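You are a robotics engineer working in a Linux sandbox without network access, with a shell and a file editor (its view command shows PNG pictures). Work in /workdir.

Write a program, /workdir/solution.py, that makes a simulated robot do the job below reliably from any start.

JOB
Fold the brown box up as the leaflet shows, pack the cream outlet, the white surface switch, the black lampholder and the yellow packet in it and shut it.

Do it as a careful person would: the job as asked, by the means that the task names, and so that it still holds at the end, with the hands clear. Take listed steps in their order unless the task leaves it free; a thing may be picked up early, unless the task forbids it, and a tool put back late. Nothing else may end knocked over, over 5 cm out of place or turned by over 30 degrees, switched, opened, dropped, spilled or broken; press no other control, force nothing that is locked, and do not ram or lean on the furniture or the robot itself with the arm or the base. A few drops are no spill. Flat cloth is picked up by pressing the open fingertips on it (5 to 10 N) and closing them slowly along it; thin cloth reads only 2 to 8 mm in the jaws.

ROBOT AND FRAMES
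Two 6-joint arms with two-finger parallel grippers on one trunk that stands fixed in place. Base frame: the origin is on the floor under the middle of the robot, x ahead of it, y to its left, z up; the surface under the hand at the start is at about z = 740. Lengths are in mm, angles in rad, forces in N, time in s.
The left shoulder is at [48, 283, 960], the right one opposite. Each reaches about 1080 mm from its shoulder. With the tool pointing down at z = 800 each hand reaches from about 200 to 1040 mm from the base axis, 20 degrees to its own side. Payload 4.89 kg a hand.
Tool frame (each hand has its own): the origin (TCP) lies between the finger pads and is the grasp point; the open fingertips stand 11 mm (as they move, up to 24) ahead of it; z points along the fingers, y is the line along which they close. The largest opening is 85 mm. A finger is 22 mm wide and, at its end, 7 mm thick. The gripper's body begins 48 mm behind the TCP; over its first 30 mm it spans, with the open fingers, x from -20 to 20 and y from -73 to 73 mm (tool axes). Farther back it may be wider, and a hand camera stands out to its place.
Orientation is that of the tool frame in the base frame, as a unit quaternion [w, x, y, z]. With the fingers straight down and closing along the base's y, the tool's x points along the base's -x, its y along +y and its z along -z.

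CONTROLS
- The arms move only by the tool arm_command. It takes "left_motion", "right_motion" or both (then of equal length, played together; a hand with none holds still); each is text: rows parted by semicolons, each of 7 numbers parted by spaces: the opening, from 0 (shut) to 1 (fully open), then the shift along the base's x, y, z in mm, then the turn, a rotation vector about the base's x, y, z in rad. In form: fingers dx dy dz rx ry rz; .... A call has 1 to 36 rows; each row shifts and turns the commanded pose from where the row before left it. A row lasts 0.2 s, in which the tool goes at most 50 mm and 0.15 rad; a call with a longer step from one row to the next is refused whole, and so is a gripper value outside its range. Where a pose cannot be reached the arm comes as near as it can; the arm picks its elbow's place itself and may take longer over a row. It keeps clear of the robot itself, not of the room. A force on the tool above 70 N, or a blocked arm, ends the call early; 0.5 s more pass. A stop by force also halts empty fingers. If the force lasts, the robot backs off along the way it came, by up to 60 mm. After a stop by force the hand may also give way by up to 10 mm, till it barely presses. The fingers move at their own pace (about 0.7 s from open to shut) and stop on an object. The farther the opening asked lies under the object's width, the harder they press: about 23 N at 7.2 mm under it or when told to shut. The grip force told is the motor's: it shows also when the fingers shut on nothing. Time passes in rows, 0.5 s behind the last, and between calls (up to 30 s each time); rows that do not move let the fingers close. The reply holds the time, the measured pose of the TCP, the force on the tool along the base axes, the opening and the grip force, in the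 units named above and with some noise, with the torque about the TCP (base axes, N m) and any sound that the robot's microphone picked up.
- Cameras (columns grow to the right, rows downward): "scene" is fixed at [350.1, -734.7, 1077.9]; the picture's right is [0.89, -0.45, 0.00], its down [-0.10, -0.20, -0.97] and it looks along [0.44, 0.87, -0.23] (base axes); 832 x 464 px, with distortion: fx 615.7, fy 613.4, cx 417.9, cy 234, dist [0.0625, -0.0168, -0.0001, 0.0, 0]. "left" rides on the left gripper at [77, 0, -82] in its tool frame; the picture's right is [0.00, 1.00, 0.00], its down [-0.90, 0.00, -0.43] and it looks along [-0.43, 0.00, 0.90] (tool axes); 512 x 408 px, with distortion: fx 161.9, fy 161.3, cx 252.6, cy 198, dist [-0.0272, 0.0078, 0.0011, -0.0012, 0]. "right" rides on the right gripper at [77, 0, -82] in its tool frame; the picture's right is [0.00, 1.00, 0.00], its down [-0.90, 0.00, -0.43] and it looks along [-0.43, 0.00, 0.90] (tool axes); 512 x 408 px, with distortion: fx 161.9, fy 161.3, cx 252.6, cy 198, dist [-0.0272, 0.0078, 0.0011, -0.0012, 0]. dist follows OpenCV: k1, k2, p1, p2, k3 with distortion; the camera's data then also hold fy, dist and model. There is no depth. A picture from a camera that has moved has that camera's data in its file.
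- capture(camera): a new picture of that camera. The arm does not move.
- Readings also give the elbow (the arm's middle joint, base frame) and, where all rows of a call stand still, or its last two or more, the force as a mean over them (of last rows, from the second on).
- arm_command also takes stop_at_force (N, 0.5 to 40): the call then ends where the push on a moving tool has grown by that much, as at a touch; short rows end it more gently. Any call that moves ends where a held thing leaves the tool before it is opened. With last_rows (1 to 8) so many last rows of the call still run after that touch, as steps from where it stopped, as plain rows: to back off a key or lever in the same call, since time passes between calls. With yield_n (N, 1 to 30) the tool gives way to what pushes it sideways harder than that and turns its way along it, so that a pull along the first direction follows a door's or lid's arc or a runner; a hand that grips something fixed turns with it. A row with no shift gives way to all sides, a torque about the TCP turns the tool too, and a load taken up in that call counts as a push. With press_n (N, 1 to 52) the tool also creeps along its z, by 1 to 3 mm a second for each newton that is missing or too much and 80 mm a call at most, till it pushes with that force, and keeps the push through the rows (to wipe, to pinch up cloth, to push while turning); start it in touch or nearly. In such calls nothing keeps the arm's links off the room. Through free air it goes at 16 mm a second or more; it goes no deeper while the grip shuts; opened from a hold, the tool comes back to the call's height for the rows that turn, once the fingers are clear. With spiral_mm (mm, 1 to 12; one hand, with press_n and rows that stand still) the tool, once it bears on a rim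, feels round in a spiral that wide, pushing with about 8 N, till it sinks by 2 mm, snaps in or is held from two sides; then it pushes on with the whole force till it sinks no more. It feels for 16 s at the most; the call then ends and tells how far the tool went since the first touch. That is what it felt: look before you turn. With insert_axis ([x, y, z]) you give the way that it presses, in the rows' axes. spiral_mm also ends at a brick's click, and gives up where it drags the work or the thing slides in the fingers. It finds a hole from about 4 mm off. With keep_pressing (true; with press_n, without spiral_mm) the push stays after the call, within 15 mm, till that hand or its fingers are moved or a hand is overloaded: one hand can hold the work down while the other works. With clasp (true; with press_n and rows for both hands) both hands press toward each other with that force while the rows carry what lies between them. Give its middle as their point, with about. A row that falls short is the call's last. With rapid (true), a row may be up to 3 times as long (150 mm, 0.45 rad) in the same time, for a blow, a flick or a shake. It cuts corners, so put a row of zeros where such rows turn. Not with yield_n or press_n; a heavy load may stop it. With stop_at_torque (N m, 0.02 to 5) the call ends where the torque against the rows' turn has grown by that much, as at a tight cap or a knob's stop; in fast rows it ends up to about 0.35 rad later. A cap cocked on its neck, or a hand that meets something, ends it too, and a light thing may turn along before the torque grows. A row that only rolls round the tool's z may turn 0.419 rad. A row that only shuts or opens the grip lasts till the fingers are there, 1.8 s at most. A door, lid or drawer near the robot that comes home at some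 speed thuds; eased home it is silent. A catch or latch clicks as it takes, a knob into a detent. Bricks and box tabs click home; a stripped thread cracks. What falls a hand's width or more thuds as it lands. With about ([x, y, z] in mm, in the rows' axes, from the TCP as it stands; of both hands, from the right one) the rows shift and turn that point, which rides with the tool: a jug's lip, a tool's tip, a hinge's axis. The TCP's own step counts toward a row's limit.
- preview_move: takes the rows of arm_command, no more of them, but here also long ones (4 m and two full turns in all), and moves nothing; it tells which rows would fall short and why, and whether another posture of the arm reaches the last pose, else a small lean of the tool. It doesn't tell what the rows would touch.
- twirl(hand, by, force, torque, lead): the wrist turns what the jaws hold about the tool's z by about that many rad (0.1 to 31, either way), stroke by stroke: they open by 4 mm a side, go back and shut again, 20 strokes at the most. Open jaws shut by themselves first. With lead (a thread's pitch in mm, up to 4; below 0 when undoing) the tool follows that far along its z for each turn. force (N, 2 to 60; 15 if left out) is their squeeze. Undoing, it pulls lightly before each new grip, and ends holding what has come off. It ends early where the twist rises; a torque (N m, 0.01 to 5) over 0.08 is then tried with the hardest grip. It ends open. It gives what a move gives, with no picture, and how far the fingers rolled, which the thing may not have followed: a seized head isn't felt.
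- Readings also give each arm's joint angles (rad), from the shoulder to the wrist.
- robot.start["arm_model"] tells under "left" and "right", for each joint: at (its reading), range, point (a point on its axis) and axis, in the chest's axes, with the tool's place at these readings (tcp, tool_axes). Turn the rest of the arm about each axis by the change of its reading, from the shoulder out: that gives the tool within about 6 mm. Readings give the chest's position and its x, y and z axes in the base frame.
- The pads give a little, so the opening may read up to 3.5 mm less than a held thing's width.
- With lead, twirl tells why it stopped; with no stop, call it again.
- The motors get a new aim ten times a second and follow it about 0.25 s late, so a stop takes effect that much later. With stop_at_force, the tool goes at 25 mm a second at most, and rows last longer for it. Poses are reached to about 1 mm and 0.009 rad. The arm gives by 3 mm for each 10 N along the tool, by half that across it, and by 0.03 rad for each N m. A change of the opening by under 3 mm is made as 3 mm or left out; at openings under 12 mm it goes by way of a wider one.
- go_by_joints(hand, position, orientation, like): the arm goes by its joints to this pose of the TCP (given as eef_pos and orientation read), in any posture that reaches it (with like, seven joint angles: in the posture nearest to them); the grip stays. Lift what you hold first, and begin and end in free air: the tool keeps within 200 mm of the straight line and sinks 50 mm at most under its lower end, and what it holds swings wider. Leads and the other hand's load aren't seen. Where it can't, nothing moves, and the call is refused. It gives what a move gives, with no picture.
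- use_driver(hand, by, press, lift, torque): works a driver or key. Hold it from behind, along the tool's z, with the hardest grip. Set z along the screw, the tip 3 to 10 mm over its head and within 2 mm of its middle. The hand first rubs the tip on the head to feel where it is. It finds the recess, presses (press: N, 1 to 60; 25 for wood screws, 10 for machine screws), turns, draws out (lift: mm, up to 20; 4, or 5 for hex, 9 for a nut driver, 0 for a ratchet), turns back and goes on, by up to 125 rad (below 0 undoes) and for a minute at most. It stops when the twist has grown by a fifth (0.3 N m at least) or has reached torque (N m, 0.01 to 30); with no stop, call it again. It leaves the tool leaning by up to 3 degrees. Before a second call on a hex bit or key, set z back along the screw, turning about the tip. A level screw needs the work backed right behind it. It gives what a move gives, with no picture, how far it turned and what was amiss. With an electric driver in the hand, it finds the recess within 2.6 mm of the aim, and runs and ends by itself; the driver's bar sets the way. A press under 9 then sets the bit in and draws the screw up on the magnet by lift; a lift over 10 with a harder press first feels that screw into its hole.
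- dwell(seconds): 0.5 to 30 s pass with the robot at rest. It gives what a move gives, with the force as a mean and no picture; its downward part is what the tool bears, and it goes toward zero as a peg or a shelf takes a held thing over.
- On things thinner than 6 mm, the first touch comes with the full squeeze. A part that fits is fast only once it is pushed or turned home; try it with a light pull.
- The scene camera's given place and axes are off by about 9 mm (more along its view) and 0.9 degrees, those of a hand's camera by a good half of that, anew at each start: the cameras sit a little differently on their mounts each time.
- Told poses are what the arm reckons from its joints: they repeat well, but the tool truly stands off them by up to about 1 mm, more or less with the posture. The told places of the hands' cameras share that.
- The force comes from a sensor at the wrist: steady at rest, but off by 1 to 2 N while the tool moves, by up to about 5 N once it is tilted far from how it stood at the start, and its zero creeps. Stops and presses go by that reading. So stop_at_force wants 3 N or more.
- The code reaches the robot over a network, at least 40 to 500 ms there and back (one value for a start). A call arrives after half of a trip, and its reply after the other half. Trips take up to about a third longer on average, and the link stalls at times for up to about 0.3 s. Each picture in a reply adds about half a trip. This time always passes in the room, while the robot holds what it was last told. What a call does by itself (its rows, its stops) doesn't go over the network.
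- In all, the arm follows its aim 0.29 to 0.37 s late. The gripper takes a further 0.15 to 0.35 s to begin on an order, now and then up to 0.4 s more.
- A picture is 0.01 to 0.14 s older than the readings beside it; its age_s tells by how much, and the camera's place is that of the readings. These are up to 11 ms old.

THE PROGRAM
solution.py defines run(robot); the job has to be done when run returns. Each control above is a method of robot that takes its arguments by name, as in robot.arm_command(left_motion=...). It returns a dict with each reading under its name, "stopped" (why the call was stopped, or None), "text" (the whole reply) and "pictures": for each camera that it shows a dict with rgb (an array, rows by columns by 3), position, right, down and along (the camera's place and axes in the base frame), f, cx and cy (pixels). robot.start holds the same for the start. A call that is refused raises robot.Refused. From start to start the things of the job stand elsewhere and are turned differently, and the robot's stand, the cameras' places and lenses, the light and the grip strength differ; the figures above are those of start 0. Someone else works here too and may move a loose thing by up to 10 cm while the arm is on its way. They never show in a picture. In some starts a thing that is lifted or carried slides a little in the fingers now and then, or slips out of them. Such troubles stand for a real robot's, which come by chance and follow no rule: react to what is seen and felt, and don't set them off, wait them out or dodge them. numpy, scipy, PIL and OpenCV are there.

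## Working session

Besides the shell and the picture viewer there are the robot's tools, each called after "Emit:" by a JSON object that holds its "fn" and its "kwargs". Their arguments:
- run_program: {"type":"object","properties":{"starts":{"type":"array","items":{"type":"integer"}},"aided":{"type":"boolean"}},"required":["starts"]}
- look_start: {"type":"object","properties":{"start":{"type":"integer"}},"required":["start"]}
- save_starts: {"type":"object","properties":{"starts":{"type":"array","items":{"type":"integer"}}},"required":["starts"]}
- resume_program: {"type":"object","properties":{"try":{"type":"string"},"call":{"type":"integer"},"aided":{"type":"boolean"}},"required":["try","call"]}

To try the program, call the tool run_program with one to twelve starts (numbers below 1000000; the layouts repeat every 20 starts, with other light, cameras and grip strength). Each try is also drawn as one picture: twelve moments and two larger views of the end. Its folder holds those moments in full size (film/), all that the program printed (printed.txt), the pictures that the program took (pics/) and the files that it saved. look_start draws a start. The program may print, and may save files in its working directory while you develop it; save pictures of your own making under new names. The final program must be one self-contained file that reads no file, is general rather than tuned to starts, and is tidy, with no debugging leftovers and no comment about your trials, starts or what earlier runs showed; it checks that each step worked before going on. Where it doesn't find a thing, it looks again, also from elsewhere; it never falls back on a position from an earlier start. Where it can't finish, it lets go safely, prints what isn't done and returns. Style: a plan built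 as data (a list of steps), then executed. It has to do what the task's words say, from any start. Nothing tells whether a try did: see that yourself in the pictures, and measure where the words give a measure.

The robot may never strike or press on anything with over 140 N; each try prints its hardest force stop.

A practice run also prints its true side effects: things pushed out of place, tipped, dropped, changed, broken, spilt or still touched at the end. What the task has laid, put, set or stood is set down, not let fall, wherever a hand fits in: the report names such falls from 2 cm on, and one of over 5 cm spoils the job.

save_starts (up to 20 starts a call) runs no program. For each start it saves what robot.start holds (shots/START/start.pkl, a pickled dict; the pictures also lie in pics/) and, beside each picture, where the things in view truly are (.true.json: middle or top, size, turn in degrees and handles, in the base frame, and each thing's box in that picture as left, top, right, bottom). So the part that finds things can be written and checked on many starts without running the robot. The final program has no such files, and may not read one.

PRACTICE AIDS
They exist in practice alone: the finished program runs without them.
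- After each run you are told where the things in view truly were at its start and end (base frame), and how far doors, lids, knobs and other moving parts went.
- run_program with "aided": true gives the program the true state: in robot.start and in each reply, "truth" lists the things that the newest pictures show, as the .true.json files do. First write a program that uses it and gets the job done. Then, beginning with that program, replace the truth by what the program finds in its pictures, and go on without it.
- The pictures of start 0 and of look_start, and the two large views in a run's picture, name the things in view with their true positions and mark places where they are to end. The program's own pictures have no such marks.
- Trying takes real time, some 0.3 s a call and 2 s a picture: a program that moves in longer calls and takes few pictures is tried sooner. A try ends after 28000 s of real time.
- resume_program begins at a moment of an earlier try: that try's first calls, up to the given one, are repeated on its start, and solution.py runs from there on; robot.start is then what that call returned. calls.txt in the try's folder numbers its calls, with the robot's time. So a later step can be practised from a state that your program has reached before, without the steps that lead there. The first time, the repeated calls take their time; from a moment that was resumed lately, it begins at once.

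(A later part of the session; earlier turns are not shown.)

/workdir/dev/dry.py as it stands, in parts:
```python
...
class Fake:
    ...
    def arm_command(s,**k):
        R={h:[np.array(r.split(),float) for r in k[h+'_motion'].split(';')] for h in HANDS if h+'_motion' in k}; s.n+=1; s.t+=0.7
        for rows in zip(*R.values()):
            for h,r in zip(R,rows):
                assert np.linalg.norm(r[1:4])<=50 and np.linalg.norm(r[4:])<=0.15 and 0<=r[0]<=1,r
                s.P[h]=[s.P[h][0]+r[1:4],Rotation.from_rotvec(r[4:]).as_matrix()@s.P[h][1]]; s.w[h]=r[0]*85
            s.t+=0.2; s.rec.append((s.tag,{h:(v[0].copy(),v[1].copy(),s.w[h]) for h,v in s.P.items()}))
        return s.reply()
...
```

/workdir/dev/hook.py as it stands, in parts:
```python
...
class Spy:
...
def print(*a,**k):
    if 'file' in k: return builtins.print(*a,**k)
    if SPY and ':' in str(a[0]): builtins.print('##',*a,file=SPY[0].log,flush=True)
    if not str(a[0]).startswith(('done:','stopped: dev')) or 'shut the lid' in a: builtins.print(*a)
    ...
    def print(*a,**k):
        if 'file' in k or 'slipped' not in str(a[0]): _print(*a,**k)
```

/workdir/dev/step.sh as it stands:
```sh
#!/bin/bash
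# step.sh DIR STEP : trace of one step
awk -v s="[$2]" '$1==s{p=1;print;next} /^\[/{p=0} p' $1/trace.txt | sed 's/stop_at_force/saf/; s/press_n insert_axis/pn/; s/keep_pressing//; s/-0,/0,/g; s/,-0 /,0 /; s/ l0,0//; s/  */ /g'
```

Emit:
{"fn": "run_program", "kwargs": {"starts": [322,325,328,330,333,336,337,338], "aided": true}}

```text
start 322: the program ran to its end; ended at 1506 s after 770 calls; force stops 0; side effects: set holder was dropped, not set down; black lampholder was let fall 6 cm into its place; picture: runs/069_start322/film.png
truly, at the start (base frame, mm): brown box middle [623.0, 174.0, 741.0], turned -86.0 degrees; cream outlet middle [681.0, -154.0, 765.0], turned -118.0 degrees; brown box inside top [625.0, 175.0, 743.0], turned -86.0 degrees; white surface switch middle [638.0, -236.0, 763.0], turned -118.0 degrees; black lampholder middle [588.0, -106.0, 766.0], turned -118.0 degrees; yellow packet middle [545.0, -187.0, 761.0], turned -118.0 degrees; brown box front wall middle [517.0, 167.0, 741.0], turned to -0.0 degrees (shut 90.0, open 0.0); brown box wall top middle [489.0, 165.0, 741.0], turned to -0.0 degrees (shut 90.0, open 0.0); brown box inner wall middle [462.0, 163.0, 741.0], turned to -0.0 degrees (shut 90.0, open 0.0); small black board middle [616.0, -171.0, 745.0], turned -118.0 degrees; brown box left front ear middle [508.0, 283.0, 741.0], turned to -0.0 degrees (shut 90.0, open 0.0); brown box right front ear middle [524.0, 51.0, 741.0], turned to -0.0 degrees (shut 90.0, open 0.0); card box leaflet middle [947.0, -237.0, 873.0], turned -73.0 degrees; brown box left side middle [615.0, 290.0, 741.0], turned to 0.0 degrees (shut 90.0, open 0.0); brown box right side middle [631.0, 58.0, 741.0], turned to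 0.0 degrees (shut 90.0, open 0.0); brown box back wall middle [729.0, 182.0, 741.0], turned to -0.0 degrees (shut 90.0, open 0.0)
truly, at the end (base frame, mm): brown box middle [536.0, 176.0, 741.0], turned -84.0 degrees; black lampholder middle [620.0, 67.0, 756.0], turned -102.0 degrees; brown box left lid wing middle [529.0, 263.0, 772.0], turned to 90.1 degrees (shut 90.0, open 0.0); brown box right lid wing middle [548.0, 90.0, 772.0], turned to 92.1 degrees (shut 90.0, open 0.0); brown box right side middle [546.0, 85.0, 766.0], turned to 89.2 degrees (shut 90.0, open 0.0); brown box left side middle [526.0, 267.0, 766.0], turned to 89.2 degrees (shut 90.0, open 0.0); brown box wall top middle [458.0, 167.0, 791.0], turned to 88.9 degrees (shut 90.0, open 0.0); brown box lid middle [542.0, 176.0, 790.0], turned to 91.3 degrees (shut 90.0, open 0.0); brown box lid flap middle [465.0, 168.0, 770.0], turned to 88.6 degrees (shut 90.0, open 0.0); brown box front wall middle [454.0, 167.0, 766.0], turned to 89.4 degrees (shut 90.0, open 0.0); brown box back wall middle [617.0, 185.0, 766.0], turned to 88.8 degrees (shut 90.0, open 0.0); small black board middle [616.0, -171.0, 745.0], turned -118.0 degrees
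truly, parts that move: brown box front wall turns from 90 (shut) to 0 (open) degrees: -0 at the start, -0 to 92.2 on the way, 89.4 at the end; brown box wall top turns from 90 (shut) to 0 (open) degrees: -0 at the start, -1.1 to 97.1 on the way, 88.9 at the end; brown box inner wall turns from 90 (shut) to 0 (open) degrees: -0 at the start, -0.8 to 108.3 on the way, 90.2 at the end; brown box left front ear turns from 90 (shut) to 0 (open) degrees: -0 at the start, -0 to 156.2 on the way, 89.6 at the end; brown box right front ear turns from 90 (shut) to 0 (open) degrees: -0 at the start, -0 to 155 on the way, 89.6 at the end; brown box left side turns from 90 (shut) to 0 (open) degrees: 0 at the start, 0 to 133.9 on the way, 89.2 at the end; brown box right side turns from 90 (shut) to 0 (open) degrees: 0 at the start, 0 to 131.3 on the way, 89.2 at the end; brown box back wall turns from 90 (shut) to 0 (open) degrees: -0 at the start, -0 to 90.5 on the way, 88.8 at the end
survey [622.  174.    3.9] err [-1.  -0.3 -0.1] edge 423 board [ 616.  -170.    62.4]
drop cream  [ 16. -86.] (array([  89., -219.,  755.]), 0)
drop white  [   2. -182.] (array([  61., -144.,  753.]), 180)
drop black  [ 47. -44.] (array([  71., -117.,  756.]), 0)
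pack the black lampholder: the fingers land on the black lampholder
pack the black lampholder: the fingers land on the black lampholder
pack the black lampholder: the fingers land on the black lampholder
pack the black lampholder: the fingers land on the black lampholder
GAVE UP pack the black lampholder
drop yellow [ 29. -84.] (array([  12., -158.,  751.]), 0)
done: shut the lid

start 325: the program ran to its end; ended at 1544 s after 829 calls; force stops 0; side effects: none; picture: runs/069_start325/film.png
truly, at the start (base frame, mm): brown box middle [547.0, 238.0, 741.0], turned -92.0 degrees; cream outlet middle [583.0, -134.0, 765.0], turned 99.0 degrees; brown box inside top [549.0, 238.0, 743.0], turned -92.0 degrees; white surface switch middle [568.0, -44.0, 763.0], turned 99.0 degrees; black lampholder middle [686.0, -118.0, 766.0], turned 99.0 degrees; yellow packet middle [672.0, -27.0, 761.0], turned 99.0 degrees; brown box left side middle [552.0, 354.0, 741.0], turned to 0.0 degrees (shut 90.0, open 0.0); brown box left back ear middle [657.0, 350.0, 741.0], turned to 0.0 degrees (shut 90.0, open 0.0); brown box left front ear middle [444.0, 358.0, 741.0], turned to -0.0 degrees (shut 90.0, open 0.0); small black board middle [625.0, -82.0, 745.0], turned 99.0 degrees; brown box back wall middle [653.0, 234.0, 741.0], turned to -0.0 degrees (shut 90.0, open 0.0); brown box front wall middle [441.0, 242.0, 741.0], turned to -0.0 degrees (shut 90.0, open 0.0); brown box wall top middle [413.0, 244.0, 741.0], turned to -0.0 degrees (shut 90.0, open 0.0); brown box left lid wing middle [762.0, 335.0, 741.0], turned to 0.0 degrees (shut 90.0, open 0.0); brown box inner wall middle [385.0, 245.0, 741.0], turned to -0.0 degrees (shut 90.0,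 open 0.0); card box leaflet middle [869.0, -185.0, 873.0], turned -88.0 degrees
truly, at the end (base frame, mm): brown box middle [522.0, 191.0, 741.0], turned -82.0 degrees; cream outlet middle [493.0, 218.0, 758.0], turned -81.0 degrees; brown box left lid wing middle [512.0, 277.0, 777.0], turned to 89.6 degrees (shut 90.0, open 0.0); brown box right lid wing middle [537.0, 106.0, 777.0], turned to 93.9 degrees (shut 90.0, open 0.0); brown box left side middle [509.0, 282.0, 766.0], turned to 89.1 degrees (shut 90.0, open 0.0); brown box right side middle [535.0, 100.0, 766.0], turned to 89.4 degrees (shut 90.0, open 0.0); brown box lid middle [529.0, 192.0, 795.0], turned to 89.1 degrees (shut 90.0, open 0.0); brown box wall top middle [444.0, 180.0, 791.0], turned to 89.1 degrees (shut 90.0, open 0.0); brown box lid flap middle [452.0, 181.0, 780.0], turned to 89.6 degrees (shut 90.0, open 0.0); brown box front wall middle [441.0, 179.0, 766.0], turned to 89.4 degrees (shut 90.0, open 0.0); small black board middle [625.0, -82.0, 745.0], turned 99.0 degrees; brown box back wall middle [604.0, 203.0, 766.0], turned to 87.1 degrees (shut 90.0, open 0.0)
truly, parts that move: brown box left side turns from 90 (shut) to 0 (open) degrees: 0 at the start, 0 to 134 on the way, 89.1 at the end; brown box left back ear turns from 90 (shut) to 0 (open) degrees: 0 at the start, 0 to 157.6 on the way, 89.4 at the end; brown box left front ear turns from 90 (shut) to 0 (open) degrees: -0 at the start, -0 to 155.5 on the way, 89.6 at the end; brown box back wall turns from 90 (shut) to 0 (open) degrees: -0 at the start, -0 to 90.5 on the way, 87.1 at the end; brown box front wall turns from 90 (shut) to 0 (open) degrees: -0 at the start, -0 to 92 on the way, 89.4 at the end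; brown box wall top turns from 90 (shut) to 0 (open) degrees: -0 at the start, -0 to 97.2 on the way, 89.1 at the end; brown box left lid wing turns from 90 (shut) to 0 (open) degrees: 0 at the start, 0 to 155.9 on the way, 89.6 at the end; brown box inner wall turns from 90 (shut) to 0 (open) degrees: -0 at the start, -0.2 to 108.2 on the way, 90 at the end
survey [546.8 237.7  -2.5] err [-0.2 -0.3 -0.5] edge 375 board [623.  -83.   98.8]
drop cream  [-22.   8.] (array([ -4., -11., 758.]), 177)
drop white  [ -11. -128.] (array([  -3., -201.,  763.]), 0)
drop black  [ 55. -18.] (array([ 71., -84., 807.]), 3)
pack the black lampholder: the black lampholder is not to be seen
pack the black lampholder: the black lampholder is not to be seen
pack the black lampholder: the black lampholder is not to be seen
pack the black lampholder: the black lampholder is not to be seen
GAVE UP pack the black lampholder
drop yellow [ 48. -60.] (array([  77., -135.,  751.]), 0)
pack the yellow packet: the fingers land on the yellow packet
pack the yellow packet: the yellow packet is not to be seen
pack the yellow packet: the yellow packet is not to be seen
GAVE UP pack the yellow packet
done: shut the lid

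start 328: the program ran to its end; ended at 545 s after 251 calls; force stops 0; side effects: none; picture: runs/069_start328/film.png
truly, at the start (base frame, mm): brown box middle [671.0, 130.0, 741.0], turned -100.0 degrees; cream outlet middle [648.0, -156.0, 765.0], turned -49.0 degrees; brown box inside top [672.0, 130.0, 743.0], turned -100.0 degrees; white surface switch middle [708.0, -225.0, 763.0], turned -49.0 degrees; black lampholder middle [569.0, -225.0, 766.0], turned -49.0 degrees; yellow packet middle [629.0, -295.0, 761.0], turned -49.0 degrees; small black board middle [640.0, -223.0, 745.0], turned -49.0 degrees; brown box front wall middle [566.0, 149.0, 741.0], turned to -0.0 degrees (shut 90.0, open 0.0); brown box wall top middle [539.0, 154.0, 741.0], turned to -0.0 degrees (shut 90.0, open 0.0); brown box inner wall middle [512.0, 159.0, 741.0], turned to -0.0 degrees (shut 90.0, open 0.0); brown box right front ear middle [544.0, 35.0, 741.0], turned to -0.0 degrees (shut 90.0, open 0.0); brown box right side middle [650.0, 16.0, 741.0], turned to 0.0 degrees (shut 90.0, open 0.0); brown box left front ear middle [585.0, 264.0, 741.0], turned to -0.0 degrees (shut 90.0, open 0.0); brown box left side middle [691.0, 245.0, 741.0], turned to 0.0 degrees (shut 90.0, open 0.0); white face plate middle [740.0, -595.0, 757.0], turned -90.0 degrees; brown box back wall middle [775.0, 112.0, 741.0], turned to -0.0 degrees (shut 90.0, open 0.0)
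truly, at the end (base frame, mm): brown box middle [676.0, 136.0, 742.0], turned -100.0 degrees; cream outlet middle [648.0, -156.0, 765.0], turned -49.0 degrees; brown box inside top [677.0, 136.0, 743.0], turned -100.0 degrees; white surface switch middle [708.0, -225.0, 763.0], turned -49.0 degrees; black lampholder middle [569.0, -225.0, 766.0], turned -49.0 degrees; yellow packet middle [629.0, -295.0, 761.0], turned -49.0 degrees; brown box left side middle [692.0, 233.0, 765.0], turned to 74.3 degrees (shut 90.0, open 0.0); brown box right side middle [659.0, 40.0, 766.0], turned to 77.1 degrees (shut 90.0, open 0.0); brown box left front ear middle [612.0, 218.0, 773.0], turned to 92.7 degrees (shut 90.0, open 0.0); brown box right front ear middle [553.0, 58.0, 765.0], turned to 0.0 degrees (shut 90.0, open 0.0); brown box right back ear middle [763.0, 22.0, 765.0], turned to 0.0 degrees (shut 90.0, open 0.0); brown box left back ear middle [796.0, 215.0, 765.0], turned to -0.7 degrees (shut 90.0, open 0.0); brown box front wall middle [571.0, 154.0, 742.0], turned to 0.0 degrees (shut 90.0, open 0.0); brown box back wall middle [780.0, 118.0, 742.0], turned to 0.0 degrees (shut 90.0, open 0.0); brown box wall top middle [543.0, 159.0, 742.0], turned to -0.0 degrees (shut 90.0, open 0.0); brown box inner wall middle [516.0, 163.0, 742.0], turned to -0.0 degrees (shut 90.0, open 0.0)
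truly, parts that move: brown box front wall turns from 90 (shut) to 0 (open) degrees: -0 at the start, -0 to -0 on the way, 0 at the end; brown box wall top turns from 90 (shut) to 0 (open) degrees: -0 at the start, -0 to -0 on the way, -0 at the end; brown box inner wall turns from 90 (shut) to 0 (open) degrees: -0 at the start, -0 to -0 on the way, -0 at the end; brown box right front ear turns from 90 (shut) to 0 (open) degrees: -0 at the start, -0 to -0 on the way, 0 at the end; brown box right side turns from 90 (shut) to 0 (open) degrees: 0 at the start, 0 to 130.4 on the way, 77.1 at the end; brown box left front ear turns from 90 (shut) to 0 (open) degrees: -0 at the start, -0.8 to 155.7 on the way, 92.7 at the end; brown box left side turns from 90 (shut) to 0 (open) degrees: 0 at the start, 0 to 134.6 on the way, 74.3 at the end; brown box back wall turns from 90 (shut) to 0 (open) degrees: -0 at the start, -0 to -0 on the way, 0 at the end
survey [670.7 130.8 -10.2] err [-0.3  0.8 -0.2] edge 423 board [ 641.  -222.   -49.2]
turn in the left ears: something lies beside the ear
turn in the left ears: something lies beside the ear
turn in the left ears: something lies beside the ear
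turn in the left ears: something lies beside the ear
turn in the left ears: something lies beside the ear
stopped: it does not work
not done: turn in the left ears, turn in the right ears, raise the front wall, roll in the inner wall, raise the back wall, lay the lid down, fold the flap, fold the left wing, fold the right wing, stand the lid up, pack the cream outlet, pack the white surface switch, pack the black lampholder, pack the yellow packet, shut the lid

start 330: the program ran to its end; ended at 1943 s after 939 calls; force stops 1, the hardest at 70 N; side effects: set holder was dropped, not set down; set socket was dropped, not set down; cream outlet was let fall 7 cm into its place; black lampholder was let fall 6 cm into its place; picture: runs/069_start330/film.png
truly, at the start (base frame, mm): brown box middle [678.0, 210.0, 741.0], turned -88.0 degrees; cream outlet middle [756.0, -19.0, 765.0], turned -80.0 degrees; brown box inside top [680.0, 210.0, 743.0], turned -88.0 degrees; white surface switch middle [773.0, -109.0, 763.0], turned -80.0 degrees; black lampholder middle [653.0, -37.0, 766.0], turned -80.0 degrees; yellow packet middle [669.0, -128.0, 761.0], turned -80.0 degrees; brown box left front ear middle [566.0, 321.0, 741.0], turned to -0.0 degrees (shut 90.0, open 0.0); brown box wall top middle [544.0, 204.0, 741.0], turned to -0.0 degrees (shut 90.0, open 0.0); brown box inner wall middle [516.0, 203.0, 741.0], turned to -0.0 degrees (shut 90.0, open 0.0); brown box front wall middle [572.0, 205.0, 741.0], turned to -0.0 degrees (shut 90.0, open 0.0); brown box left side middle [673.0, 326.0, 741.0], turned to 0.0 degrees (shut 90.0, open 0.0); small black board middle [715.0, -72.0, 745.0], turned -80.0 degrees; brown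 box right front ear middle [575.0, 89.0, 741.0], turned to -0.0 degrees (shut 90.0, open 0.0); brown box left back ear middle [779.0, 330.0, 741.0], turned to 0.0 degrees (shut 90.0, open 0.0); brown box right side middle [683.0, 94.0, 741.0], turned to 0.0 degrees (shut 90.0, open 0.0); brown box back wall middle [784.0, 214.0, 741.0], turned to -0.0 degrees (shut 90.0, open 0.0)
truly, at the end (base frame, mm): brown box middle [590.0, 221.0, 741.0], turned -91.0 degrees; cream outlet middle [690.0, 87.0, 755.0], turned -66.0 degrees; white surface switch middle [557.0, 179.0, 756.0], turned 89.0 degrees; brown box left lid wing middle [595.0, 308.0, 776.0], turned to 90.4 degrees (shut 90.0, open 0.0); brown box right lid wing middle [591.0, 134.0, 776.0], turned to 89.9 degrees (shut 90.0, open 0.0); brown box left side middle [592.0, 313.0, 766.0], turned to 89.1 degrees (shut 90.0, open 0.0); brown box right side middle [588.0, 129.0, 766.0], turned to 89.3 degrees (shut 90.0, open 0.0); brown box lid middle [597.0, 221.0, 795.0], turned to 89.4 degrees (shut 90.0, open 0.0); brown box wall top middle [511.0, 222.0, 791.0], turned to 89.0 degrees (shut 90.0, open 0.0); brown box lid flap middle [520.0, 222.0, 779.0], turned to 89.5 degrees (shut 90.0, open 0.0); brown box front wall middle [508.0, 222.0, 766.0], turned to 89.4 degrees (shut 90.0, open 0.0); brown box back wall middle [673.0, 219.0, 766.0], turned to 87.2 degrees (shut 90.0, open 0.0); small black board middle [715.0, -72.0, 745.0], turned -80.0 degrees
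truly, parts that move: brown box left front ear turns from 90 (shut) to 0 (open) degrees: -0 at the start, -0 to 155.7 on the way, 89.6 at the end; brown box wall top turns from 90 (shut) to 0 (open) degrees: -0 at the start, -0.6 to 96.9 on the way, 89 at the end; brown box inner wall turns from 90 (shut) to 0 (open) degrees: -0 at the start, -1.1 to 108 on the way, 90.2 at the end; brown box front wall turns from 90 (shut) to 0 (open) degrees: -0 at the start, -0 to 92.2 on the way, 89.4 at the end; brown box left side turns from 90 (shut) to 0 (open) degrees: 0 at the start, 0 to 133.6 on the way, 89.1 at the end; brown box right front ear turns from 90 (shut) to 0 (open) degrees: -0 at the start, -0 to 157.2 on the way, 89.6 at the end; brown box left back ear turns from 90 (shut) to 0 (open) degrees: 0 at the start, 0 to 159.1 on the way, 89.5 at the end; brown box right side turns from 90 (shut) to 0 (open) degrees: 0 at the start, 0 to 132.3 on the way, 89.3 at the end
survey [677.6 209.5   2.4] err [-0.4 -0.5  0.4] edge 475 board [714. -73. -80.]
turn in the right ears: stopped in row 3 (left hand): the force on the tool passed its limit at 70 N (the readings are from after the stop); the commanded pose is now the measured one
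drop cream  [ 59. -82.] (array([ 101., -130.,  755.]), 0)
pack the cream outlet: the fingers land on the cream outlet
pack the cream outlet: the fingers land on the cream outlet
pack the cream outlet: the fingers land on the cream outlet
pack the cream outlet: the fingers land on the cream outlet
GAVE UP pack the cream outlet
drop white  [  30. -115.] (array([  83., -203.,  763.]), 180)
drop black  [47.  5.] (array([ 30., -48., 765.]), 106)
pack the black lampholder: the black lampholder is not to be seen
pack the black lampholder: the black lampholder is not to be seen
pack the black lampholder: the black lampholder is not to be seen
pack the black lampholder: the black lampholder is not to be seen
GAVE UP pack the black lampholder
drop yellow [  57. -155.] (array([  66., -220.,  761.]), 0)
pack the yellow packet: the yellow packet is not to be seen
pack the yellow packet: the yellow packet is not to be seen
pack the yellow packet: the yellow packet is not to be seen
GAVE UP pack the yellow packet
done: shut the lid

start 333: the program ran to its end; ended at 1645 s after 871 calls; force stops 0; side effects: set socket was dropped, not set down; cream outlet was let fall 6 cm into its place; yellow packet was let fall 4 cm into its place; picture: runs/069_start333/film.png
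truly, at the start (base frame, mm): brown box middle [641.0, 284.0, 741.0], turned -97.0 degrees; cream outlet middle [687.0, -113.0, 765.0], turned 178.0 degrees; brown box inside top [643.0, 284.0, 743.0], turned -97.0 degrees; white surface switch middle [595.0, -110.0, 763.0], turned 178.0 degrees; black lampholder middle [691.0, -8.0, 766.0], turned 178.0 degrees; yellow packet middle [599.0, -6.0, 761.0], turned 178.0 degrees; brown box front wall middle [536.0, 298.0, 741.0], turned to -0.0 degrees (shut 90.0, open 0.0); brown box wall top middle [508.0, 302.0, 741.0], turned to -0.0 degrees (shut 90.0, open 0.0); brown box inner wall middle [481.0, 305.0, 741.0], turned to -0.0 degrees (shut 90.0, open 0.0); brown box left front ear middle [550.0, 413.0, 741.0], turned to -0.0 degrees (shut 90.0, open 0.0); small black board middle [644.0, -62.0, 745.0], turned 178.0 degrees; brown box left side middle [656.0, 400.0, 741.0], turned to 0.0 degrees (shut 90.0, open 0.0); brown box right front ear middle [520.0, 183.0, 741.0], turned to -0.0 degrees (shut 90.0, open 0.0); brown box right side middle [626.0, 169.0, 741.0], turned to 0.0 degrees (shut 90.0, open 0.0); brown box back wall middle [747.0, 271.0, 741.0], turned to -0.0 degrees (shut 90.0, open 0.0); brown box left back ear middle [761.0, 386.0, 741.0], turned to 0.0 degrees (shut 90.0, open 0.0)
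truly, at the end (base frame, mm): brown box middle [542.0, 222.0, 741.0], turned -85.0 degrees; cream outlet middle [615.0, 63.0, 762.0], turned -69.0 degrees; yellow packet middle [607.0, 21.0, 784.0], turned 171.0 degrees; brown box left lid wing middle [537.0, 309.0, 775.0], turned to 89.9 degrees (shut 90.0, open 0.0); brown box right lid wing middle [553.0, 137.0, 775.0], turned to 92.4 degrees (shut 90.0, open 0.0); brown box right side middle [550.0, 131.0, 766.0], turned to 89.3 degrees (shut 90.0, open 0.0); brown box left side middle [533.0, 314.0, 766.0], turned to 89.1 degrees (shut 90.0, open 0.0); brown box lid middle [549.0, 223.0, 794.0], turned to 90.1 degrees (shut 90.0, open 0.0); brown box wall top middle [464.0, 215.0, 791.0], turned to 88.8 degrees (shut 90.0, open 0.0); brown box lid flap middle [472.0, 215.0, 778.0], turned to 89.0 degrees (shut 90.0, open 0.0); brown box front wall middle [460.0, 214.0, 766.0], turned to 89.4 degrees (shut 90.0, open 0.0); brown box back wall middle [624.0, 230.0, 766.0], turned to 87.2 degrees (shut 90.0, open 0.0); small black board middle [644.0, -62.0, 745.0], turned 178.0 degrees
truly, parts that move: brown box front wall turns from 90 (shut) to 0 (open) degrees: -0 at the start, -0 to 92.4 on the way, 89.4 at the end; brown box wall top turns from 90 (shut) to 0 (open) degrees: -0 at the start, -0.6 to 96.2 on the way, 88.8 at the end; brown box inner wall turns from 90 (shut) to 0 (open) degrees: -0 at the start, -0.4 to 108.4 on the way, 90.4 at the end; brown box left front ear turns from 90 (shut) to 0 (open) degrees: -0 at the start, -0 to 157 on the way, 89.6 at the end; brown box left side turns from 90 (shut) to 0 (open) degrees: 0 at the start, 0 to 133.2 on the way, 89.1 at the end; brown box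 right front ear turns from 90 (shut) to 0 (open) degrees: -0 at the start, -0 to 157.7 on the way, 89.6 at the end; brown box right side turns from 90 (shut) to 0 (open) degrees: 0 at the start, 0 to 130.5 on the way, 89.3 at the end; brown box back wall turns from 90 (shut) to 0 (open) degrees: -0 at the start, -0 to 90.5 on the way, 87.2 at the end
survey [641.5 283.6  -7.4] err [ 0.  -0.6 -0.4] edge 427 board [643.  -65.   -2.4]
drop cream  [ -0. -35.] (array([  57., -165.,  763.]), 165)
pack the cream outlet: the fingers land on the cream outlet
pack the cream outlet: the fingers land on the cream outlet
pack the cream outlet: the fingers land on the cream outlet
pack the cream outlet: the fingers land on the cream outlet
GAVE UP pack the cream outlet
drop white  [ -17. -109.] (array([ -69., -232.,  753.]), 0)
drop black  [52.  7.] (array([ 99., -67., 779.]), 74)
  650> right hand out of reach, approached as far as the arm can: row 2 (row 2: the arm would meet the other arm; short by 27.0 mm and 0.0 rad)
  651> right hand out of reach, approached as far as the arm can: row 1 (row 1: the arm would meet the other arm; short by 31.0 mm and 0.0 rad)
  652> right hand out of reach, approached as far as the arm can: row 1 (row 1: the arm would meet the other arm; short by 31.0 mm and 0.0 rad)
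pack the black lampholder: a hand does not get to its place
  679> right hand out of reach, approached as far as the arm can: row 5 (row 5: the arm would meet the other arm; short by 16.0 mm and 0.0 rad)
  680> right hand out of reach, approached as far as the arm can: row 1 (row 1: the arm would meet the other arm; short by 16.0 mm and 0.0 rad)
  681> right hand out of reach, approached as far as the arm can: row 1 (row 1: the arm would meet the other arm; short by 16.0 mm and 0.0 rad)
pack the black lampholder: a hand does not get to its place
  709> right hand out of reach, approached as far as the arm can: row 2 (row 2: the arm would meet the other arm; short by 34.0 mm and 0.0 rad)
  710> right hand out of reach, approached as far as the arm can: row 1 (row 1: the arm would meet the other arm; short by 36.0 mm and 0.0 rad)
  711> right hand out of reach, approached as far as the arm can: row 1 (row 1: the arm would meet the other arm; short by 36.0 mm and 0.0 rad)
pack the black lampholder: a hand does not get to its place
pack the black lampholder: the black lampholder is not to be seen
GAVE UP pack the black lampholder
drop yellow [  37. -134.] (array([  45., -205.,  784.]), 54)
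pack the yellow packet: the yellow packet is not to be seen
pack the yellow packet: the yellow packet is not to be seen
pack the yellow packet: the yellow packet is not to be seen
pack the yellow packet: the yellow packet is not to be seen
GAVE UP pack the yellow packet
done: shut the lid

start 336: the program ran to its end; ended at 1695 s after 928 calls; force stops 0; side effects: set switch was dropped, not set down; set socket was dropped, not set down; set holder was dropped, not set down; set screws was dropped, not set down; cream outlet was let fall 5 cm into its place; white surface switch was let fall 5 cm into its place; picture: runs/069_start336/film.png
truly, at the start (base frame, mm): brown box middle [526.0, 266.0, 741.0], turned -98.0 degrees; cream outlet middle [453.0, -52.0, 765.0], turned 86.0 degrees; brown box inside top [528.0, 266.0, 743.0], turned -98.0 degrees; white surface switch middle [459.0, 40.0, 763.0], turned 86.0 degrees; black lampholder middle [557.0, -59.0, 766.0], turned 86.0 degrees; yellow packet middle [564.0, 32.0, 761.0], turned 86.0 degrees; card box leaflet middle [753.0, -126.0, 873.0], turned -96.0 degrees; brown box left side middle [543.0, 381.0, 741.0], turned to 0.0 degrees (shut 90.0, open 0.0); brown box left front ear middle [436.0, 396.0, 741.0], turned to -0.0 degrees (shut 90.0, open 0.0); brown box front wall middle [421.0, 281.0, 741.0], turned to -0.0 degrees (shut 90.0, open 0.0); brown box left back ear middle [647.0, 366.0, 741.0], turned to 0.0 degrees (shut 90.0, open 0.0); brown box wall top middle [393.0, 285.0, 741.0], turned to -0.0 degrees (shut 90.0, open 0.0); brown box back wall middle [631.0, 251.0, 741.0], turned to -0.0 degrees (shut 90.0, open 0.0); brown box inner wall middle [366.0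, 289.0, 741.0], turned to -0.0 degrees (shut 90.0, open 0.0); small black board middle [506.0, -11.0, 745.0], turned 86.0 degrees; brown box right side middle [509.0, 151.0, 741.0], turned to 0.0 degrees (shut 90.0, open 0.0)
truly, at the end (base frame, mm): brown box middle [529.0, 273.0, 741.0], turned -99.0 degrees; cream outlet middle [503.0, 314.0, 758.0], turned 94.0 degrees; white surface switch middle [488.0, 210.0, 763.0], turned -136.0 degrees; black lampholder middle [577.0, 144.0, 756.0], turned 72.0 degrees; yellow packet middle [566.0, 108.0, 764.0], turned 57.0 degrees; brown box left lid wing middle [545.0, 359.0, 784.0], turned to 90.8 degrees (shut 90.0, open 0.0); brown box right lid wing middle [519.0, 188.0, 784.0], turned to 92.5 degrees (shut 90.0, open 0.0); brown box left side middle [543.0, 364.0, 766.0], turned to 89.1 degrees (shut 90.0, open 0.0); brown box right side middle [515.0, 183.0, 766.0], turned to 89.1 degrees (shut 90.0, open 0.0); brown box lid middle [538.0, 272.0, 802.0], turned to 84.8 degrees (shut 90.0, open 0.0); brown box lid flap middle [461.0, 284.0, 793.0], turned to 91.5 degrees (shut 90.0, open 0.0); brown box wall top middle [452.0, 285.0, 791.0], turned to 88.9 degrees (shut 90.0, open 0.0); brown box front wall middle [448.0, 286.0, 766.0], turned to 89.4 degrees (shut 90.0, open 0.0); small black board middle [506.0, -11.0, 745.0], turned 86.0 degrees; brown box back wall middle [611.0, 261.0, 766.0], turned to 86.7 degrees (shut 90.0, open 0.0); blue work t-shirt middle [823.0, 574.0, 790.0], its own corners (two of the hem, then the upper outer ends) [[922.0, 531.0, 746.0], [890.0, 550.0, 745.0], [920.0, 614.0, 774.0], [920.0, 600.0, 748.0]], the middle of its top edge [764.0, 596.0, 822.0], 12% lying open
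truly, parts that move: brown box left side turns from 90 (shut) to 0 (open) degrees: 0 at the start, 0 to 134.7 on the way, 89.1 at the end; brown box left front ear turns from 90 (shut) to 0 (open) degrees: -0 at the start, -1 to 154.8 on the way, 89.6 at the end; brown box front wall turns from 90 (shut) to 0 (open) degrees: -0 at the start, -0 to 92.1 on the way, 89.4 at the end; brown box left back ear turns from 90 (shut) to 0 (open) degrees: 0 at the start, -1 to 157.5 on the way, 89.3 at the end; brown box wall top turns from 90 (shut) to 0 (open) degrees: -0 at the start, -0 to 97.1 on the way, 88.9 at the end; brown box back wall turns from 90 (shut) to 0 (open) degrees: -0 at the start, -0 to 90.5 on the way, 86.7 at the end; brown box inner wall turns from 90 (shut) to 0 (open) degrees: -0 at the start, -0 to 108.1 on the way, 90.2 at the end; brown box right side turns from 90 (shut) to 0 (open) degrees: 0 at the start, 0 to 131.6 on the way, 89.1 at the end
survey [525.6 265.7  -8.4] err [-0.4 -0.6 -0.4] edge 275 board [511.  -10.  -94.4]
drop cream  [-25.  32.] (array([-34.,  36., 758.]), 0)
drop white  [-29. -40.] (array([-31., -69., 763.]), 92)
pack the white surface switch: the white surface switch is not to be seen
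pack the white surface switch: the white surface switch is not to be seen
pack the white surface switch: the white surface switch is not to be seen
pack the white surface switch: the white surface switch is not to be seen
GAVE UP pack the white surface switch
drop black  [ 52. -41.] (array([  65., -119.,  756.]), 0)
pack the black lampholder: the fingers land on the black lampholder
pack the black lampholder: the fingers land on the black lampholder
pack the black lampholder: the fingers land on the black lampholder
pack the black lampholder: the fingers land on the black lampholder
GAVE UP pack the black lampholder
drop yellow [ 43. -62.] (array([  60., -156.,  764.]), 61)
pack the yellow packet: the yellow packet is not to be seen
pack the yellow packet: the yellow packet is not to be seen
pack the yellow packet: the yellow packet is not to be seen
pack the yellow packet: the yellow packet is not to be seen
GAVE UP pack the yellow packet
done: shut the lid

start 337: the program ran to its end; ended at 1489 s after 815 calls; force stops 0; side effects: set holder was dropped, not set down; white surface switch was let fall 4 cm into its place; black lampholder was let fall 6 cm into its place; picture: runs/069_start337/film.png
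truly, at the start (base frame, mm): brown box middle [594.0, 176.0, 741.0], turned -77.0 degrees; cream outlet middle [575.0, -60.0, 765.0], turned -51.0 degrees; brown box inside top [595.0, 176.0, 743.0], turned -77.0 degrees; white surface switch middle [634.0, -131.0, 763.0], turned -51.0 degrees; black lampholder middle [494.0, -126.0, 766.0], turned -51.0 degrees; yellow packet middle [553.0, -197.0, 761.0], turned -51.0 degrees; brown box left back ear middle [671.0, 312.0, 741.0], turned to 0.0 degrees (shut 90.0, open 0.0); brown box back wall middle [697.0, 199.0, 741.0], turned to -0.0 degrees (shut 90.0, open 0.0); brown box left lid wing middle [775.0, 326.0, 741.0], turned to 0.0 degrees (shut 90.0, open 0.0); brown box left side middle [568.0, 289.0, 741.0], turned to 0.0 degrees (shut 90.0, open 0.0); brown box lid middle [796.0, 222.0, 741.0], turned to -0.0 degrees (shut 90.0, open 0.0); brown box right back ear middle [723.0, 86.0, 741.0], turned to 0.0 degrees (shut 90.0, open 0.0); brown box lid flap middle [890.0, 243.0, 741.0], turned to -0.0 degrees (shut 90.0, open 0.0); brown box right lid wing middle [822.0, 119.0, 741.0], turned to 0.0 degrees (shut 90.0, open 0.0); small black board middle [565.0, -126.0, 745.0], turned -51.0 degrees; brown box left front ear middle [463.0, 265.0, 741.0], turned to -0.0 degrees (shut 90.0, open 0.0)
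truly, at the end (base frame, mm): brown box middle [509.0, 169.0, 741.0], turned -80.0 degrees; black lampholder middle [504.0, -24.0, 762.0], turned -172.0 degrees; brown box left lid wing middle [496.0, 255.0, 772.0], turned to 89.4 degrees (shut 90.0, open 0.0); brown box right lid wing middle [526.0, 84.0, 772.0], turned to 91.2 degrees (shut 90.0, open 0.0); brown box left side middle [493.0, 259.0, 766.0], turned to 89.1 degrees (shut 90.0, open 0.0); brown box right side middle [525.0, 78.0, 766.0], turned to 89.1 degrees (shut 90.0, open 0.0); brown box wall top middle [431.0, 155.0, 791.0], turned to 88.1 degrees (shut 90.0, open 0.0); brown box lid middle [514.0, 170.0, 791.0], turned to 90.3 degrees (shut 90.0, open 0.0); brown box lid flap middle [439.0, 156.0, 771.0], turned to 89.7 degrees (shut 90.0, open 0.0); brown box front wall middle [428.0, 155.0, 766.0], turned to 89.4 degrees (shut 90.0, open 0.0); small black board middle [565.0, -126.0, 745.0], turned -51.0 degrees; brown box back wall middle [589.0, 183.0, 766.0], turned to 89.6 degrees (shut 90.0, open 0.0)
truly, parts that move: brown box left back ear turns from 90 (shut) to 0 (open) degrees: 0 at the start, -0.1 to 156.7 on the way, 89.6 at the end; brown box back wall turns from 90 (shut) to 0 (open) degrees: -0 at the start, -0 to 90.5 on the way, 89.6 at the end; brown box left lid wing turns from 90 (shut) to 0 (open) degrees: 0 at the start, 0 to 156 on the way, 89.4 at the end; brown box left side turns from 90 (shut) to 0 (open) degrees: 0 at the start, 0 to 134.2 on the way, 89.1 at the end; brown box lid turns from 90 (shut) to 0 (open) degrees: -0 at the start, -0 to 90.3 on the way, 90.3 at the end; brown box right back ear turns from 90 (shut) to 0 (open) degrees: 0 at the start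, 0 to 156.9 on the way, 89.6 at the end; brown box lid flap turns from 90 (shut) to 0 (open) degrees: -0 at the start, -0 to 109.7 on the way, 89.7 at the end; brown box right lid wing turns from 90 (shut) to 0 (open) degrees: 0 at the start, 0 to 152.7 on the way, 91.2 at the end
survey [592.2 175.2  12.9] err [-1.5 -0.8 -0.1] edge 375 board [ 567.  -126.   -50.8]
drop cream  [ -4. -89.] (array([  15., -143.,  760.]), 10)
drop white  [-28. -40.] (array([-20., -59., 763.]), 93)
pack the white surface switch: the white surface switch is not to be seen
pack the white surface switch: the white surface switch is not to be seen
pack the white surface switch: the white surface switch is not to be seen
pack the white surface switch: the white surface switch is not to be seen
GAVE UP pack the white surface switch
drop black  [ -11. -127.] (array([ -39., -187.,  762.]), 106)
pack the black lampholder: the black lampholder is not to be seen
pack the black lampholder: the black lampholder is not to be seen
pack the black lampholder: the black lampholder is not to be seen
pack the black lampholder: the black lampholder is not to be seen
GAVE UP pack the black lampholder
drop yellow [ 31. -84.] (array([  19., -147.,  751.]), 0)
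done: shut the lid

start 338: the program ran to its end; ended at 1567 s after 821 calls; force stops 0; side effects: set screws was dropped, not set down; yellow packet was let fall 7 cm into its place; picture: runs/069_start338/film.png
truly, at the start (base frame, mm): brown box middle [560.0, 146.0, 741.0], turned -95.0 degrees; cream outlet middle [655.0, -105.0, 765.0], turned -87.0 degrees; brown box inside top [562.0, 146.0, 743.0], turned -95.0 degrees; white surface switch middle [661.0, -197.0, 763.0], turned -87.0 degrees; black lampholder middle [550.0, -111.0, 766.0], turned -87.0 degrees; yellow packet middle [556.0, -203.0, 761.0], turned -87.0 degrees; brown box left side middle [569.0, 262.0, 741.0], turned to 0.0 degrees (shut 90.0, open 0.0); brown box left back ear middle [675.0, 253.0, 741.0], turned to 0.0 degrees (shut 90.0, open 0.0); brown box back wall middle [666.0, 138.0, 741.0], turned to -0.0 degrees (shut 90.0, open 0.0); brown box left front ear middle [462.0, 271.0, 741.0], turned to -0.0 degrees (shut 90.0, open 0.0); card box leaflet middle [894.0, -207.0, 873.0], turned -97.0 degrees; brown box front wall middle [454.0, 155.0, 741.0], turned to -0.0 degrees (shut 90.0, open 0.0); brown box left lid wing middle [778.0, 235.0, 741.0], turned to 0.0 degrees (shut 90.0, open 0.0); brown box wall top middle [426.0, 157.0, 741.0], turned to -0.0 degrees (shut 90.0, open 0.0); brown box lid middle [766.0, 130.0, 741.0], turned to -0.0 degrees (shut 90.0, open 0.0); brown box right side middle [550.0, 31.0, 741.0], turned to 0.0 degrees (shut 90.0, open 0.0)
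truly, at the end (base frame, mm): brown box middle [508.0, 125.0, 741.0], turned -81.0 degrees; cream outlet middle [632.0, -134.0, 765.0], turned -87.0 degrees; white surface switch middle [661.0, -197.0, 763.0], turned -87.0 degrees; brown box right lid wing middle [524.0, 41.0, 772.0], turned to 93.9 degrees (shut 90.0, open 0.0); brown box left lid wing middle [497.0, 212.0, 772.0], turned to 90.1 degrees (shut 90.0, open 0.0); brown box right side middle [522.0, 35.0, 766.0], turned to 89.2 degrees (shut 90.0, open 0.0); brown box left side middle [493.0, 216.0, 766.0], turned to 89.2 degrees (shut 90.0, open 0.0); brown box wall top middle [430.0, 113.0, 791.0], turned to 87.6 degrees (shut 90.0, open 0.0); brown box lid middle [513.0, 126.0, 790.0], turned to 91.2 degrees (shut 90.0, open 0.0); brown box lid flap middle [438.0, 114.0, 770.0], turned to 88.7 degrees (shut 90.0, open 0.0); brown box inner wall middle [434.0, 114.0, 767.0], turned to 91.5 degrees (shut 90.0, open 0.0); brown box front wall middle [427.0, 113.0, 766.0], turned to 89.4 degrees (shut 90.0, open 0.0); small black board middle [608.0, -153.0, 745.0], turned -87.0 degrees; brown box back wall middle [589.0, 138.0, 766.0], turned to 88.8 degrees (shut 90.0, open 0.0)
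truly, parts that move: brown box left side turns from 90 (shut) to 0 (open) degrees: 0 at the start, 0 to 133.1 on the way, 89.2 at the end; brown box left back ear turns from 90 (shut) to 0 (open) degrees: 0 at the start, 0 to 155.9 on the way, 89.5 at the end; brown box back wall turns from 90 (shut) to 0 (open) degrees: -0 at the start, -0 to 90.5 on the way, 88.8 at the end; brown box left front ear turns from 90 (shut) to 0 (open) degrees: -0 at the start, -0 to 155.9 on the way, 89.6 at the end; brown box front wall turns from 90 (shut) to 0 (open) degrees: -0 at the start, -0 to 92.3 on the way, 89.4 at the end; brown box left lid wing turns from 90 (shut) to 0 (open) degrees: 0 at the start, 0 to 156.1 on the way, 90.1 at the end; brown box wall top turns from 90 (shut) to 0 (open) degrees: -0 at the start, -0.3 to 97.2 on the way, 87.6 at the end; brown box lid turns from 90 (shut) to 0 (open) degrees: -0 at the start, -0 to 91.2 on the way, 91.2 at the end
survey [559.5 147.   -4.7] err [-0.1  0.7  0.3] edge 375 board [ 609.  -153.    93.2]
pack the cream outlet: the fingers land on the cream outlet
pack the cream outlet: the fingers land on the cream outlet
pack the cream outlet: the fingers land on the cream outlet
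pack the cream outlet: the fingers land on the cream outlet
pack the cream outlet: the fingers land on the cream outlet
GAVE UP pack the cream outlet
pack the white surface switch: the fingers land on the white surface switch
pack the white surface switch: the fingers land on the white surface switch
pack the white surface switch: the fingers land on the white surface switch
pack the white surface switch: the fingers land on the white surface switch
pack the white surface switch: the fingers land on the white surface switch
GAVE UP pack the white surface switch
drop black  [46. 29.] (array([ 38., -28., 759.]), 0)
drop yellow [ 39. -38.] (array([ 33., -22., 754.]), 180)
pack the yellow packet: the fingers land on the yellow packet
pack the yellow packet: the fingers land on the yellow packet
pack the yellow packet: the fingers land on the yellow packet
pack the yellow packet: the fingers land on the yellow packet
GAVE UP pack the yellow packet
done: shut the lid
```

```bash
cd /workdir
dev/step.sh runs/069_start328 2 | cut -c1-120 | sed -n '1p;8,21p'; dev/step.sh runs/069_start330 3 | cut -c1-120 | sed -n '1p;7,26p'
```

```text
[2] call 103 238s margin 19
110 254s l(-136,135,131.1 r0 l0,12 w40) f[0,0,0] [r25] 
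 112 at [673.5 133. -10.2] moved [-0.7 -0.5 0.2] err [-0.5 -0.2 0.1] c0.001 0s
113 258s l(-134,138,69.4 r-0 l0,12 w22) f[-1,-1,0] [r25] 
114 261s saf l(-135,138,10.4 r-0 l0,12 w22) f[0,0,0] [r25] 
115 262s l(-134,129,10.4 r-0 l0,12 w50) f[0,0,-1] [r25] Lf6 
116 268s l(-55,84,8.3 r-0 w50) f[-1,-1,-1] [r25] Lf136 
117 272s l(-55,85,8.6 r-0 w18) f[-1,1,-1] [r25] Ls89 Lf156 
118 274s l(-55,85,9.1 r-0 w50) f[0,0,0] [r24] Ls80 Lf136 
119 276s l(-74,85,89.8 r-0 w50) f[0,0,-1] [r25] Ls74 Lf88 
120 278s l(135,137,69.6 r-0 l0,12 w22) f[0,0,-1] [r24] 
121 280s saf l(135,137,56.2 r-0 l0,12 w22) f[0,-1,2] [r24] STOP
## turn in the left ears: something lies beside the ear
122 281s l(136,137,130.5 r-0 l0,12 w22) f[-1,0,-1] [r25] 
123 283s l(60,120,129.8 r0 w0) f[0,0,-1] [r25] 
[3] call 134 320s margin 14
140 334s pn l(0,56,1.6 r-90 w64) f[-2,1,25] 
141 337s [l25] r(-135,-135,129.9 r-0 l0,-12 w40) f[-1,0,0] 
 143 at [681.7 210.6 2.5] moved [ 0.8 -0.5 -0.2] err [ 0.4 -0.4 -0.4] c0.000 1s
144 340s [l25] r(-135,-137,70.0 r-0 l0,-12 w22) f[-1,0,0] 
145 344s saf [l25] r(-135,-137,11.2 r-0 l0,-12 w22) f[-1,-1,0] 
146 346s [l25] r(-135,-128,11.7 r-0 l0,-12 w50) f[-1,-1,0] Rf7 
147 351s [l25] r(-55,-86,9.1 r0 w50) f[-1,0,0] Rf139 
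148 355s [l25] r(-55,-84,9.6 r0 w18) f[1,-1,0] Rs88 Rf157 
149 357s [l25] r(-55,-85,10.0 r0 w50) f[0,0,0] Rs79 Rf138 
150 359s [l25] r(-74,-85,90.5 r0 w50) f[0,0,0] Rs72 Rf89 
151 362s [l25] r(135,-138,70.6 r-0 l-2,-13 w22) f[-1,0,0] 
152 365s saf [l25] r(134,-137,10.7 r-0 l-1,-13 w22) f[-1,0,0] 
153 367s [l25] r(135,-128,11.6 r-0 l-2,-13 w50) f[0,-1,0] Rs74 Rb9 
154 372s [l24] r(55,-85,9.2 r-0 w50) f[1,0,0] Rs80 Rb138 
155 376s [l24] r(56,-85,9.3 r-0 w19) f[0,-1,0] Rs87 Rb157 
156 378s [l25] r(55,-85,9.0 r-0 w51) f[0,0,0] Rs78 Rb137 
157 379s r(60,-85,24.8 r-1 l-1,0 w50) f[1,0,0] Rs71 Rb130 STOP
## turn in the right ears: stopped in row 3 (left hand): the force on the tool passed its limit at 70 N (the readings ar
158 381s r(59,-85,129.4 r-0 l-3,-2 w50) f[0,0,0] Rb89 
159 382s r(60,-120,129.4 r-0 l-1,-1 w50) f[0,0,0] 
```

```bash
cd /workdir && grep -B1 "something lies" runs/069_start328/trace.txt | grep saf -c; grep -B2 "something lies" runs/069_start328/trace.txt | grep " l(" | cut -c1-110; cat > solution.py <<'EOF'
import numpy as np
def run(robot):
    def p(r): print(r['time_s'],r['left_eef_pos'],r['left_ft_force'],r['right_eef_pos'][2],r['right_ft_force'],str(r['stopped'])[:40])
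    p(robot.start)
    r=robot.arm_command(right_motion=";".join(["0.58824 3.71 -0.82 16.2 0 0 0"]*5)); p(r)
    print([l for l in r['text'].split('\n') if not l.startswith(('time_s','left_','right_','chest','left joints','right joints'))])
    robot.capture(camera='scene')
EOF
```

```text
0
120 278s  l(135,137,69.6 r-0 l0,12 w22) f[0,0,-1] [r24]  
121 280s stop_at_force l(135,137,56.2 r-0 l0,12 w22) f[0,-1,2] [r24]  STOP
149 338s  l(135,137,69.9 r0 l0,12 w22) f[0,0,-1] [r24]  
150 339s stop_at_force l(135,137,56.8 r0 l0,12 w22) f[0,-1,2] [r24]  STOP
178 398s  l(135,137,69.8 r-0 l0,12 w22) f[-1,-1,-1] [r25]  
179 400s stop_at_force l(135,138,56.5 r-0 l0,12 w22) f[1,0,2] [r25]  STOP
207 459s  l(135,137,69.7 r-0 l0,12 w22) f[0,0,-1] [r24]  
208 461s stop_at_force l(135,138,56.6 r-0 l0,12 w22) f[0,0,1] [r24]  STOP
236 518s  l(135,137,70.1 r0 l0,12 w22) f[0,-1,0] [r25]  
237 520s stop_at_force l(134,137,56.5 r0 l0,11 w22) f[0,-1,2] [r25]  STOP
```

Emit:
{"fn": "resume_program", "kwargs": {"try": "067_start314", "call": 157}}

```text
start 314: the program ran to its end; ended at 352 s after 2 calls; force stops 0; side effects: set box is still touched; picture: runs/070_start314/film.png
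truly, at the start (base frame, mm): brown box middle [462.0, 131.0, 741.0], turned -102.0 degrees; cream outlet middle [492.0, -157.0, 765.0], turned -17.0 degrees; brown box inside top [464.0, 131.0, 743.0], turned -102.0 degrees; white surface switch middle [581.0, -183.0, 763.0], turned -17.0 degrees; black lampholder middle [463.0, -257.0, 766.0], turned -17.0 degrees; yellow packet middle [551.0, -284.0, 761.0], turned -17.0 degrees; small black board middle [521.0, -217.0, 745.0], turned -17.0 degrees; brown box left side middle [486.0, 245.0, 741.0], turned to 0.0 degrees (shut 90.0, open 0.0); brown box left back ear middle [590.0, 222.0, 741.0], turned to 0.0 degrees (shut 90.0, open 0.0); brown box back wall middle [566.0, 109.0, 741.0], turned to -0.0 degrees (shut 90.0, open 0.0); brown box left lid wing middle [690.0, 190.0, 741.0], turned to 0.0 degrees (shut 90.0, open 0.0); brown box left front ear middle [381.0, 267.0, 741.0], turned to -0.0 degrees (shut 90.0, open 0.0); brown box lid middle [665.0, 88.0, 741.0], turned to -0.0 degrees (shut 90.0, open 0.0); brown box front wall middle [358.0, 153.0, 741.0], turned to -0.0 degrees (shut 90.0, open 0.0); brown box right side middle [438.0, 17.0, 741.0], turned to 0.0 degrees (shut 90.0, open 0.0); brown box right back ear middle [541.0, -4.0, 741.0], turned to 0.0 degrees (shut 90.0, open 0.0)
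truly, at the end (base frame, mm): brown box middle [464.0, 134.0, 741.0], turned -102.0 degrees; cream outlet middle [492.0, -157.0, 765.0], turned -17.0 degrees; brown box inside top [466.0, 134.0, 743.0], turned -102.0 degrees; white surface switch middle [581.0, -183.0, 763.0], turned -17.0 degrees; black lampholder middle [463.0, -257.0, 766.0], turned -17.0 degrees; yellow packet middle [551.0, -284.0, 761.0], turned -17.0 degrees; brown box left side middle [484.0, 228.0, 766.0], turned to 79.9 degrees (shut 90.0, open 0.0); brown box right back ear middle [526.0, 47.0, 773.0], turned to 89.5 degrees (shut 90.0, open 0.0); brown box left back ear middle [556.0, 185.0, 770.0], turned to 88.3 degrees (shut 90.0, open 0.0); brown box left front ear middle [401.0, 216.0, 771.0], turned to 88.1 degrees (shut 90.0, open 0.0); brown box right side middle [444.0, 38.0, 765.0], turned to 73.8 degrees (shut 90.0, open 0.0); brown box back wall middle [568.0, 112.0, 742.0], turned to 0.2 degrees (shut 90.0, open 0.0); brown box front wall middle [360.0, 156.0, 742.0], turned to 0.1 degrees (shut 90.0, open 0.0); brown box wall top middle [333.0, 162.0, 742.0], turned to -0.0 degrees (shut 90.0, open 0.0); brown box right front ear middle [373.0, 82.0, 773.0], turned to 89.3 degrees (shut 90.0, open 0.0); brown box inner wall middle [306.0, 168.0, 742.0], turned to -0.0 degrees (shut 90.0, open 0.0)
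truly, parts that move: brown box left side turns from 90 (shut) to 0 (open) degrees: 0 at the start, 0 to 80 on the way, 79.9 at the end; brown box left back ear turns from 90 (shut) to 0 (open) degrees: 0 at the start, 0 to 88.3 on the way, 88.3 at the end; brown box back wall turns from 90 (shut) to 0 (open) degrees: -0 at the start, -0 to 0.2 on the way, 0.2 at the end; brown box left lid wing turns from 90 (shut) to 0 (open) degrees: 0 at the start, 0 to 0 on the way, 0 at the end; brown box left front ear turns from 90 (shut) to 0 (open) degrees: -0 at the start, -0 to 88.1 on the way, 88.1 at the end; brown box lid turns from 90 (shut) to 0 (open) degrees: -0 at the start, -0 to -0 on the way, -0 at the end; brown box front wall turns from 90 (shut) to 0 (open) degrees: -0 at the start, -0 to 0.1 on the way, 0.1 at the end; brown box right side turns from 90 (shut) to 0 (open) degrees: 0 at the start, 0 to 78.9 on the way, 73.8 at the end
349.8 [477.2, 187.8, 759.5] [-3.4, 0.6, 33.7] 769.9 [-0.6, 0.2, 0.4] None
351.5 [476.9, 187.8, 759.2] [-3.9, 0.2, 33.4] 851.3 [-0.7, -0.2, -0.1] None
[]
```

```bash
cd /workdir && cat > solution.py <<'EOF'
import numpy as np
def run(robot):
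    o=''
    for i in range(14):
        r=robot.arm_command(right_motion="0.58824 0.46 -0.1 2 0 0 0")
        o+=f"{r['right_eef_pos'][2]:.0f} L{np.round(r['left_ft_force']).astype(int)} {r['left_eef_pos'][2]} R{np.round(r['right_ft_force']).astype(int)}; "
        if i in (0,7): [robot.capture(camera=c) for c in ('scene','right')]
    print(o)
EOF
```

```text
(no output)
```

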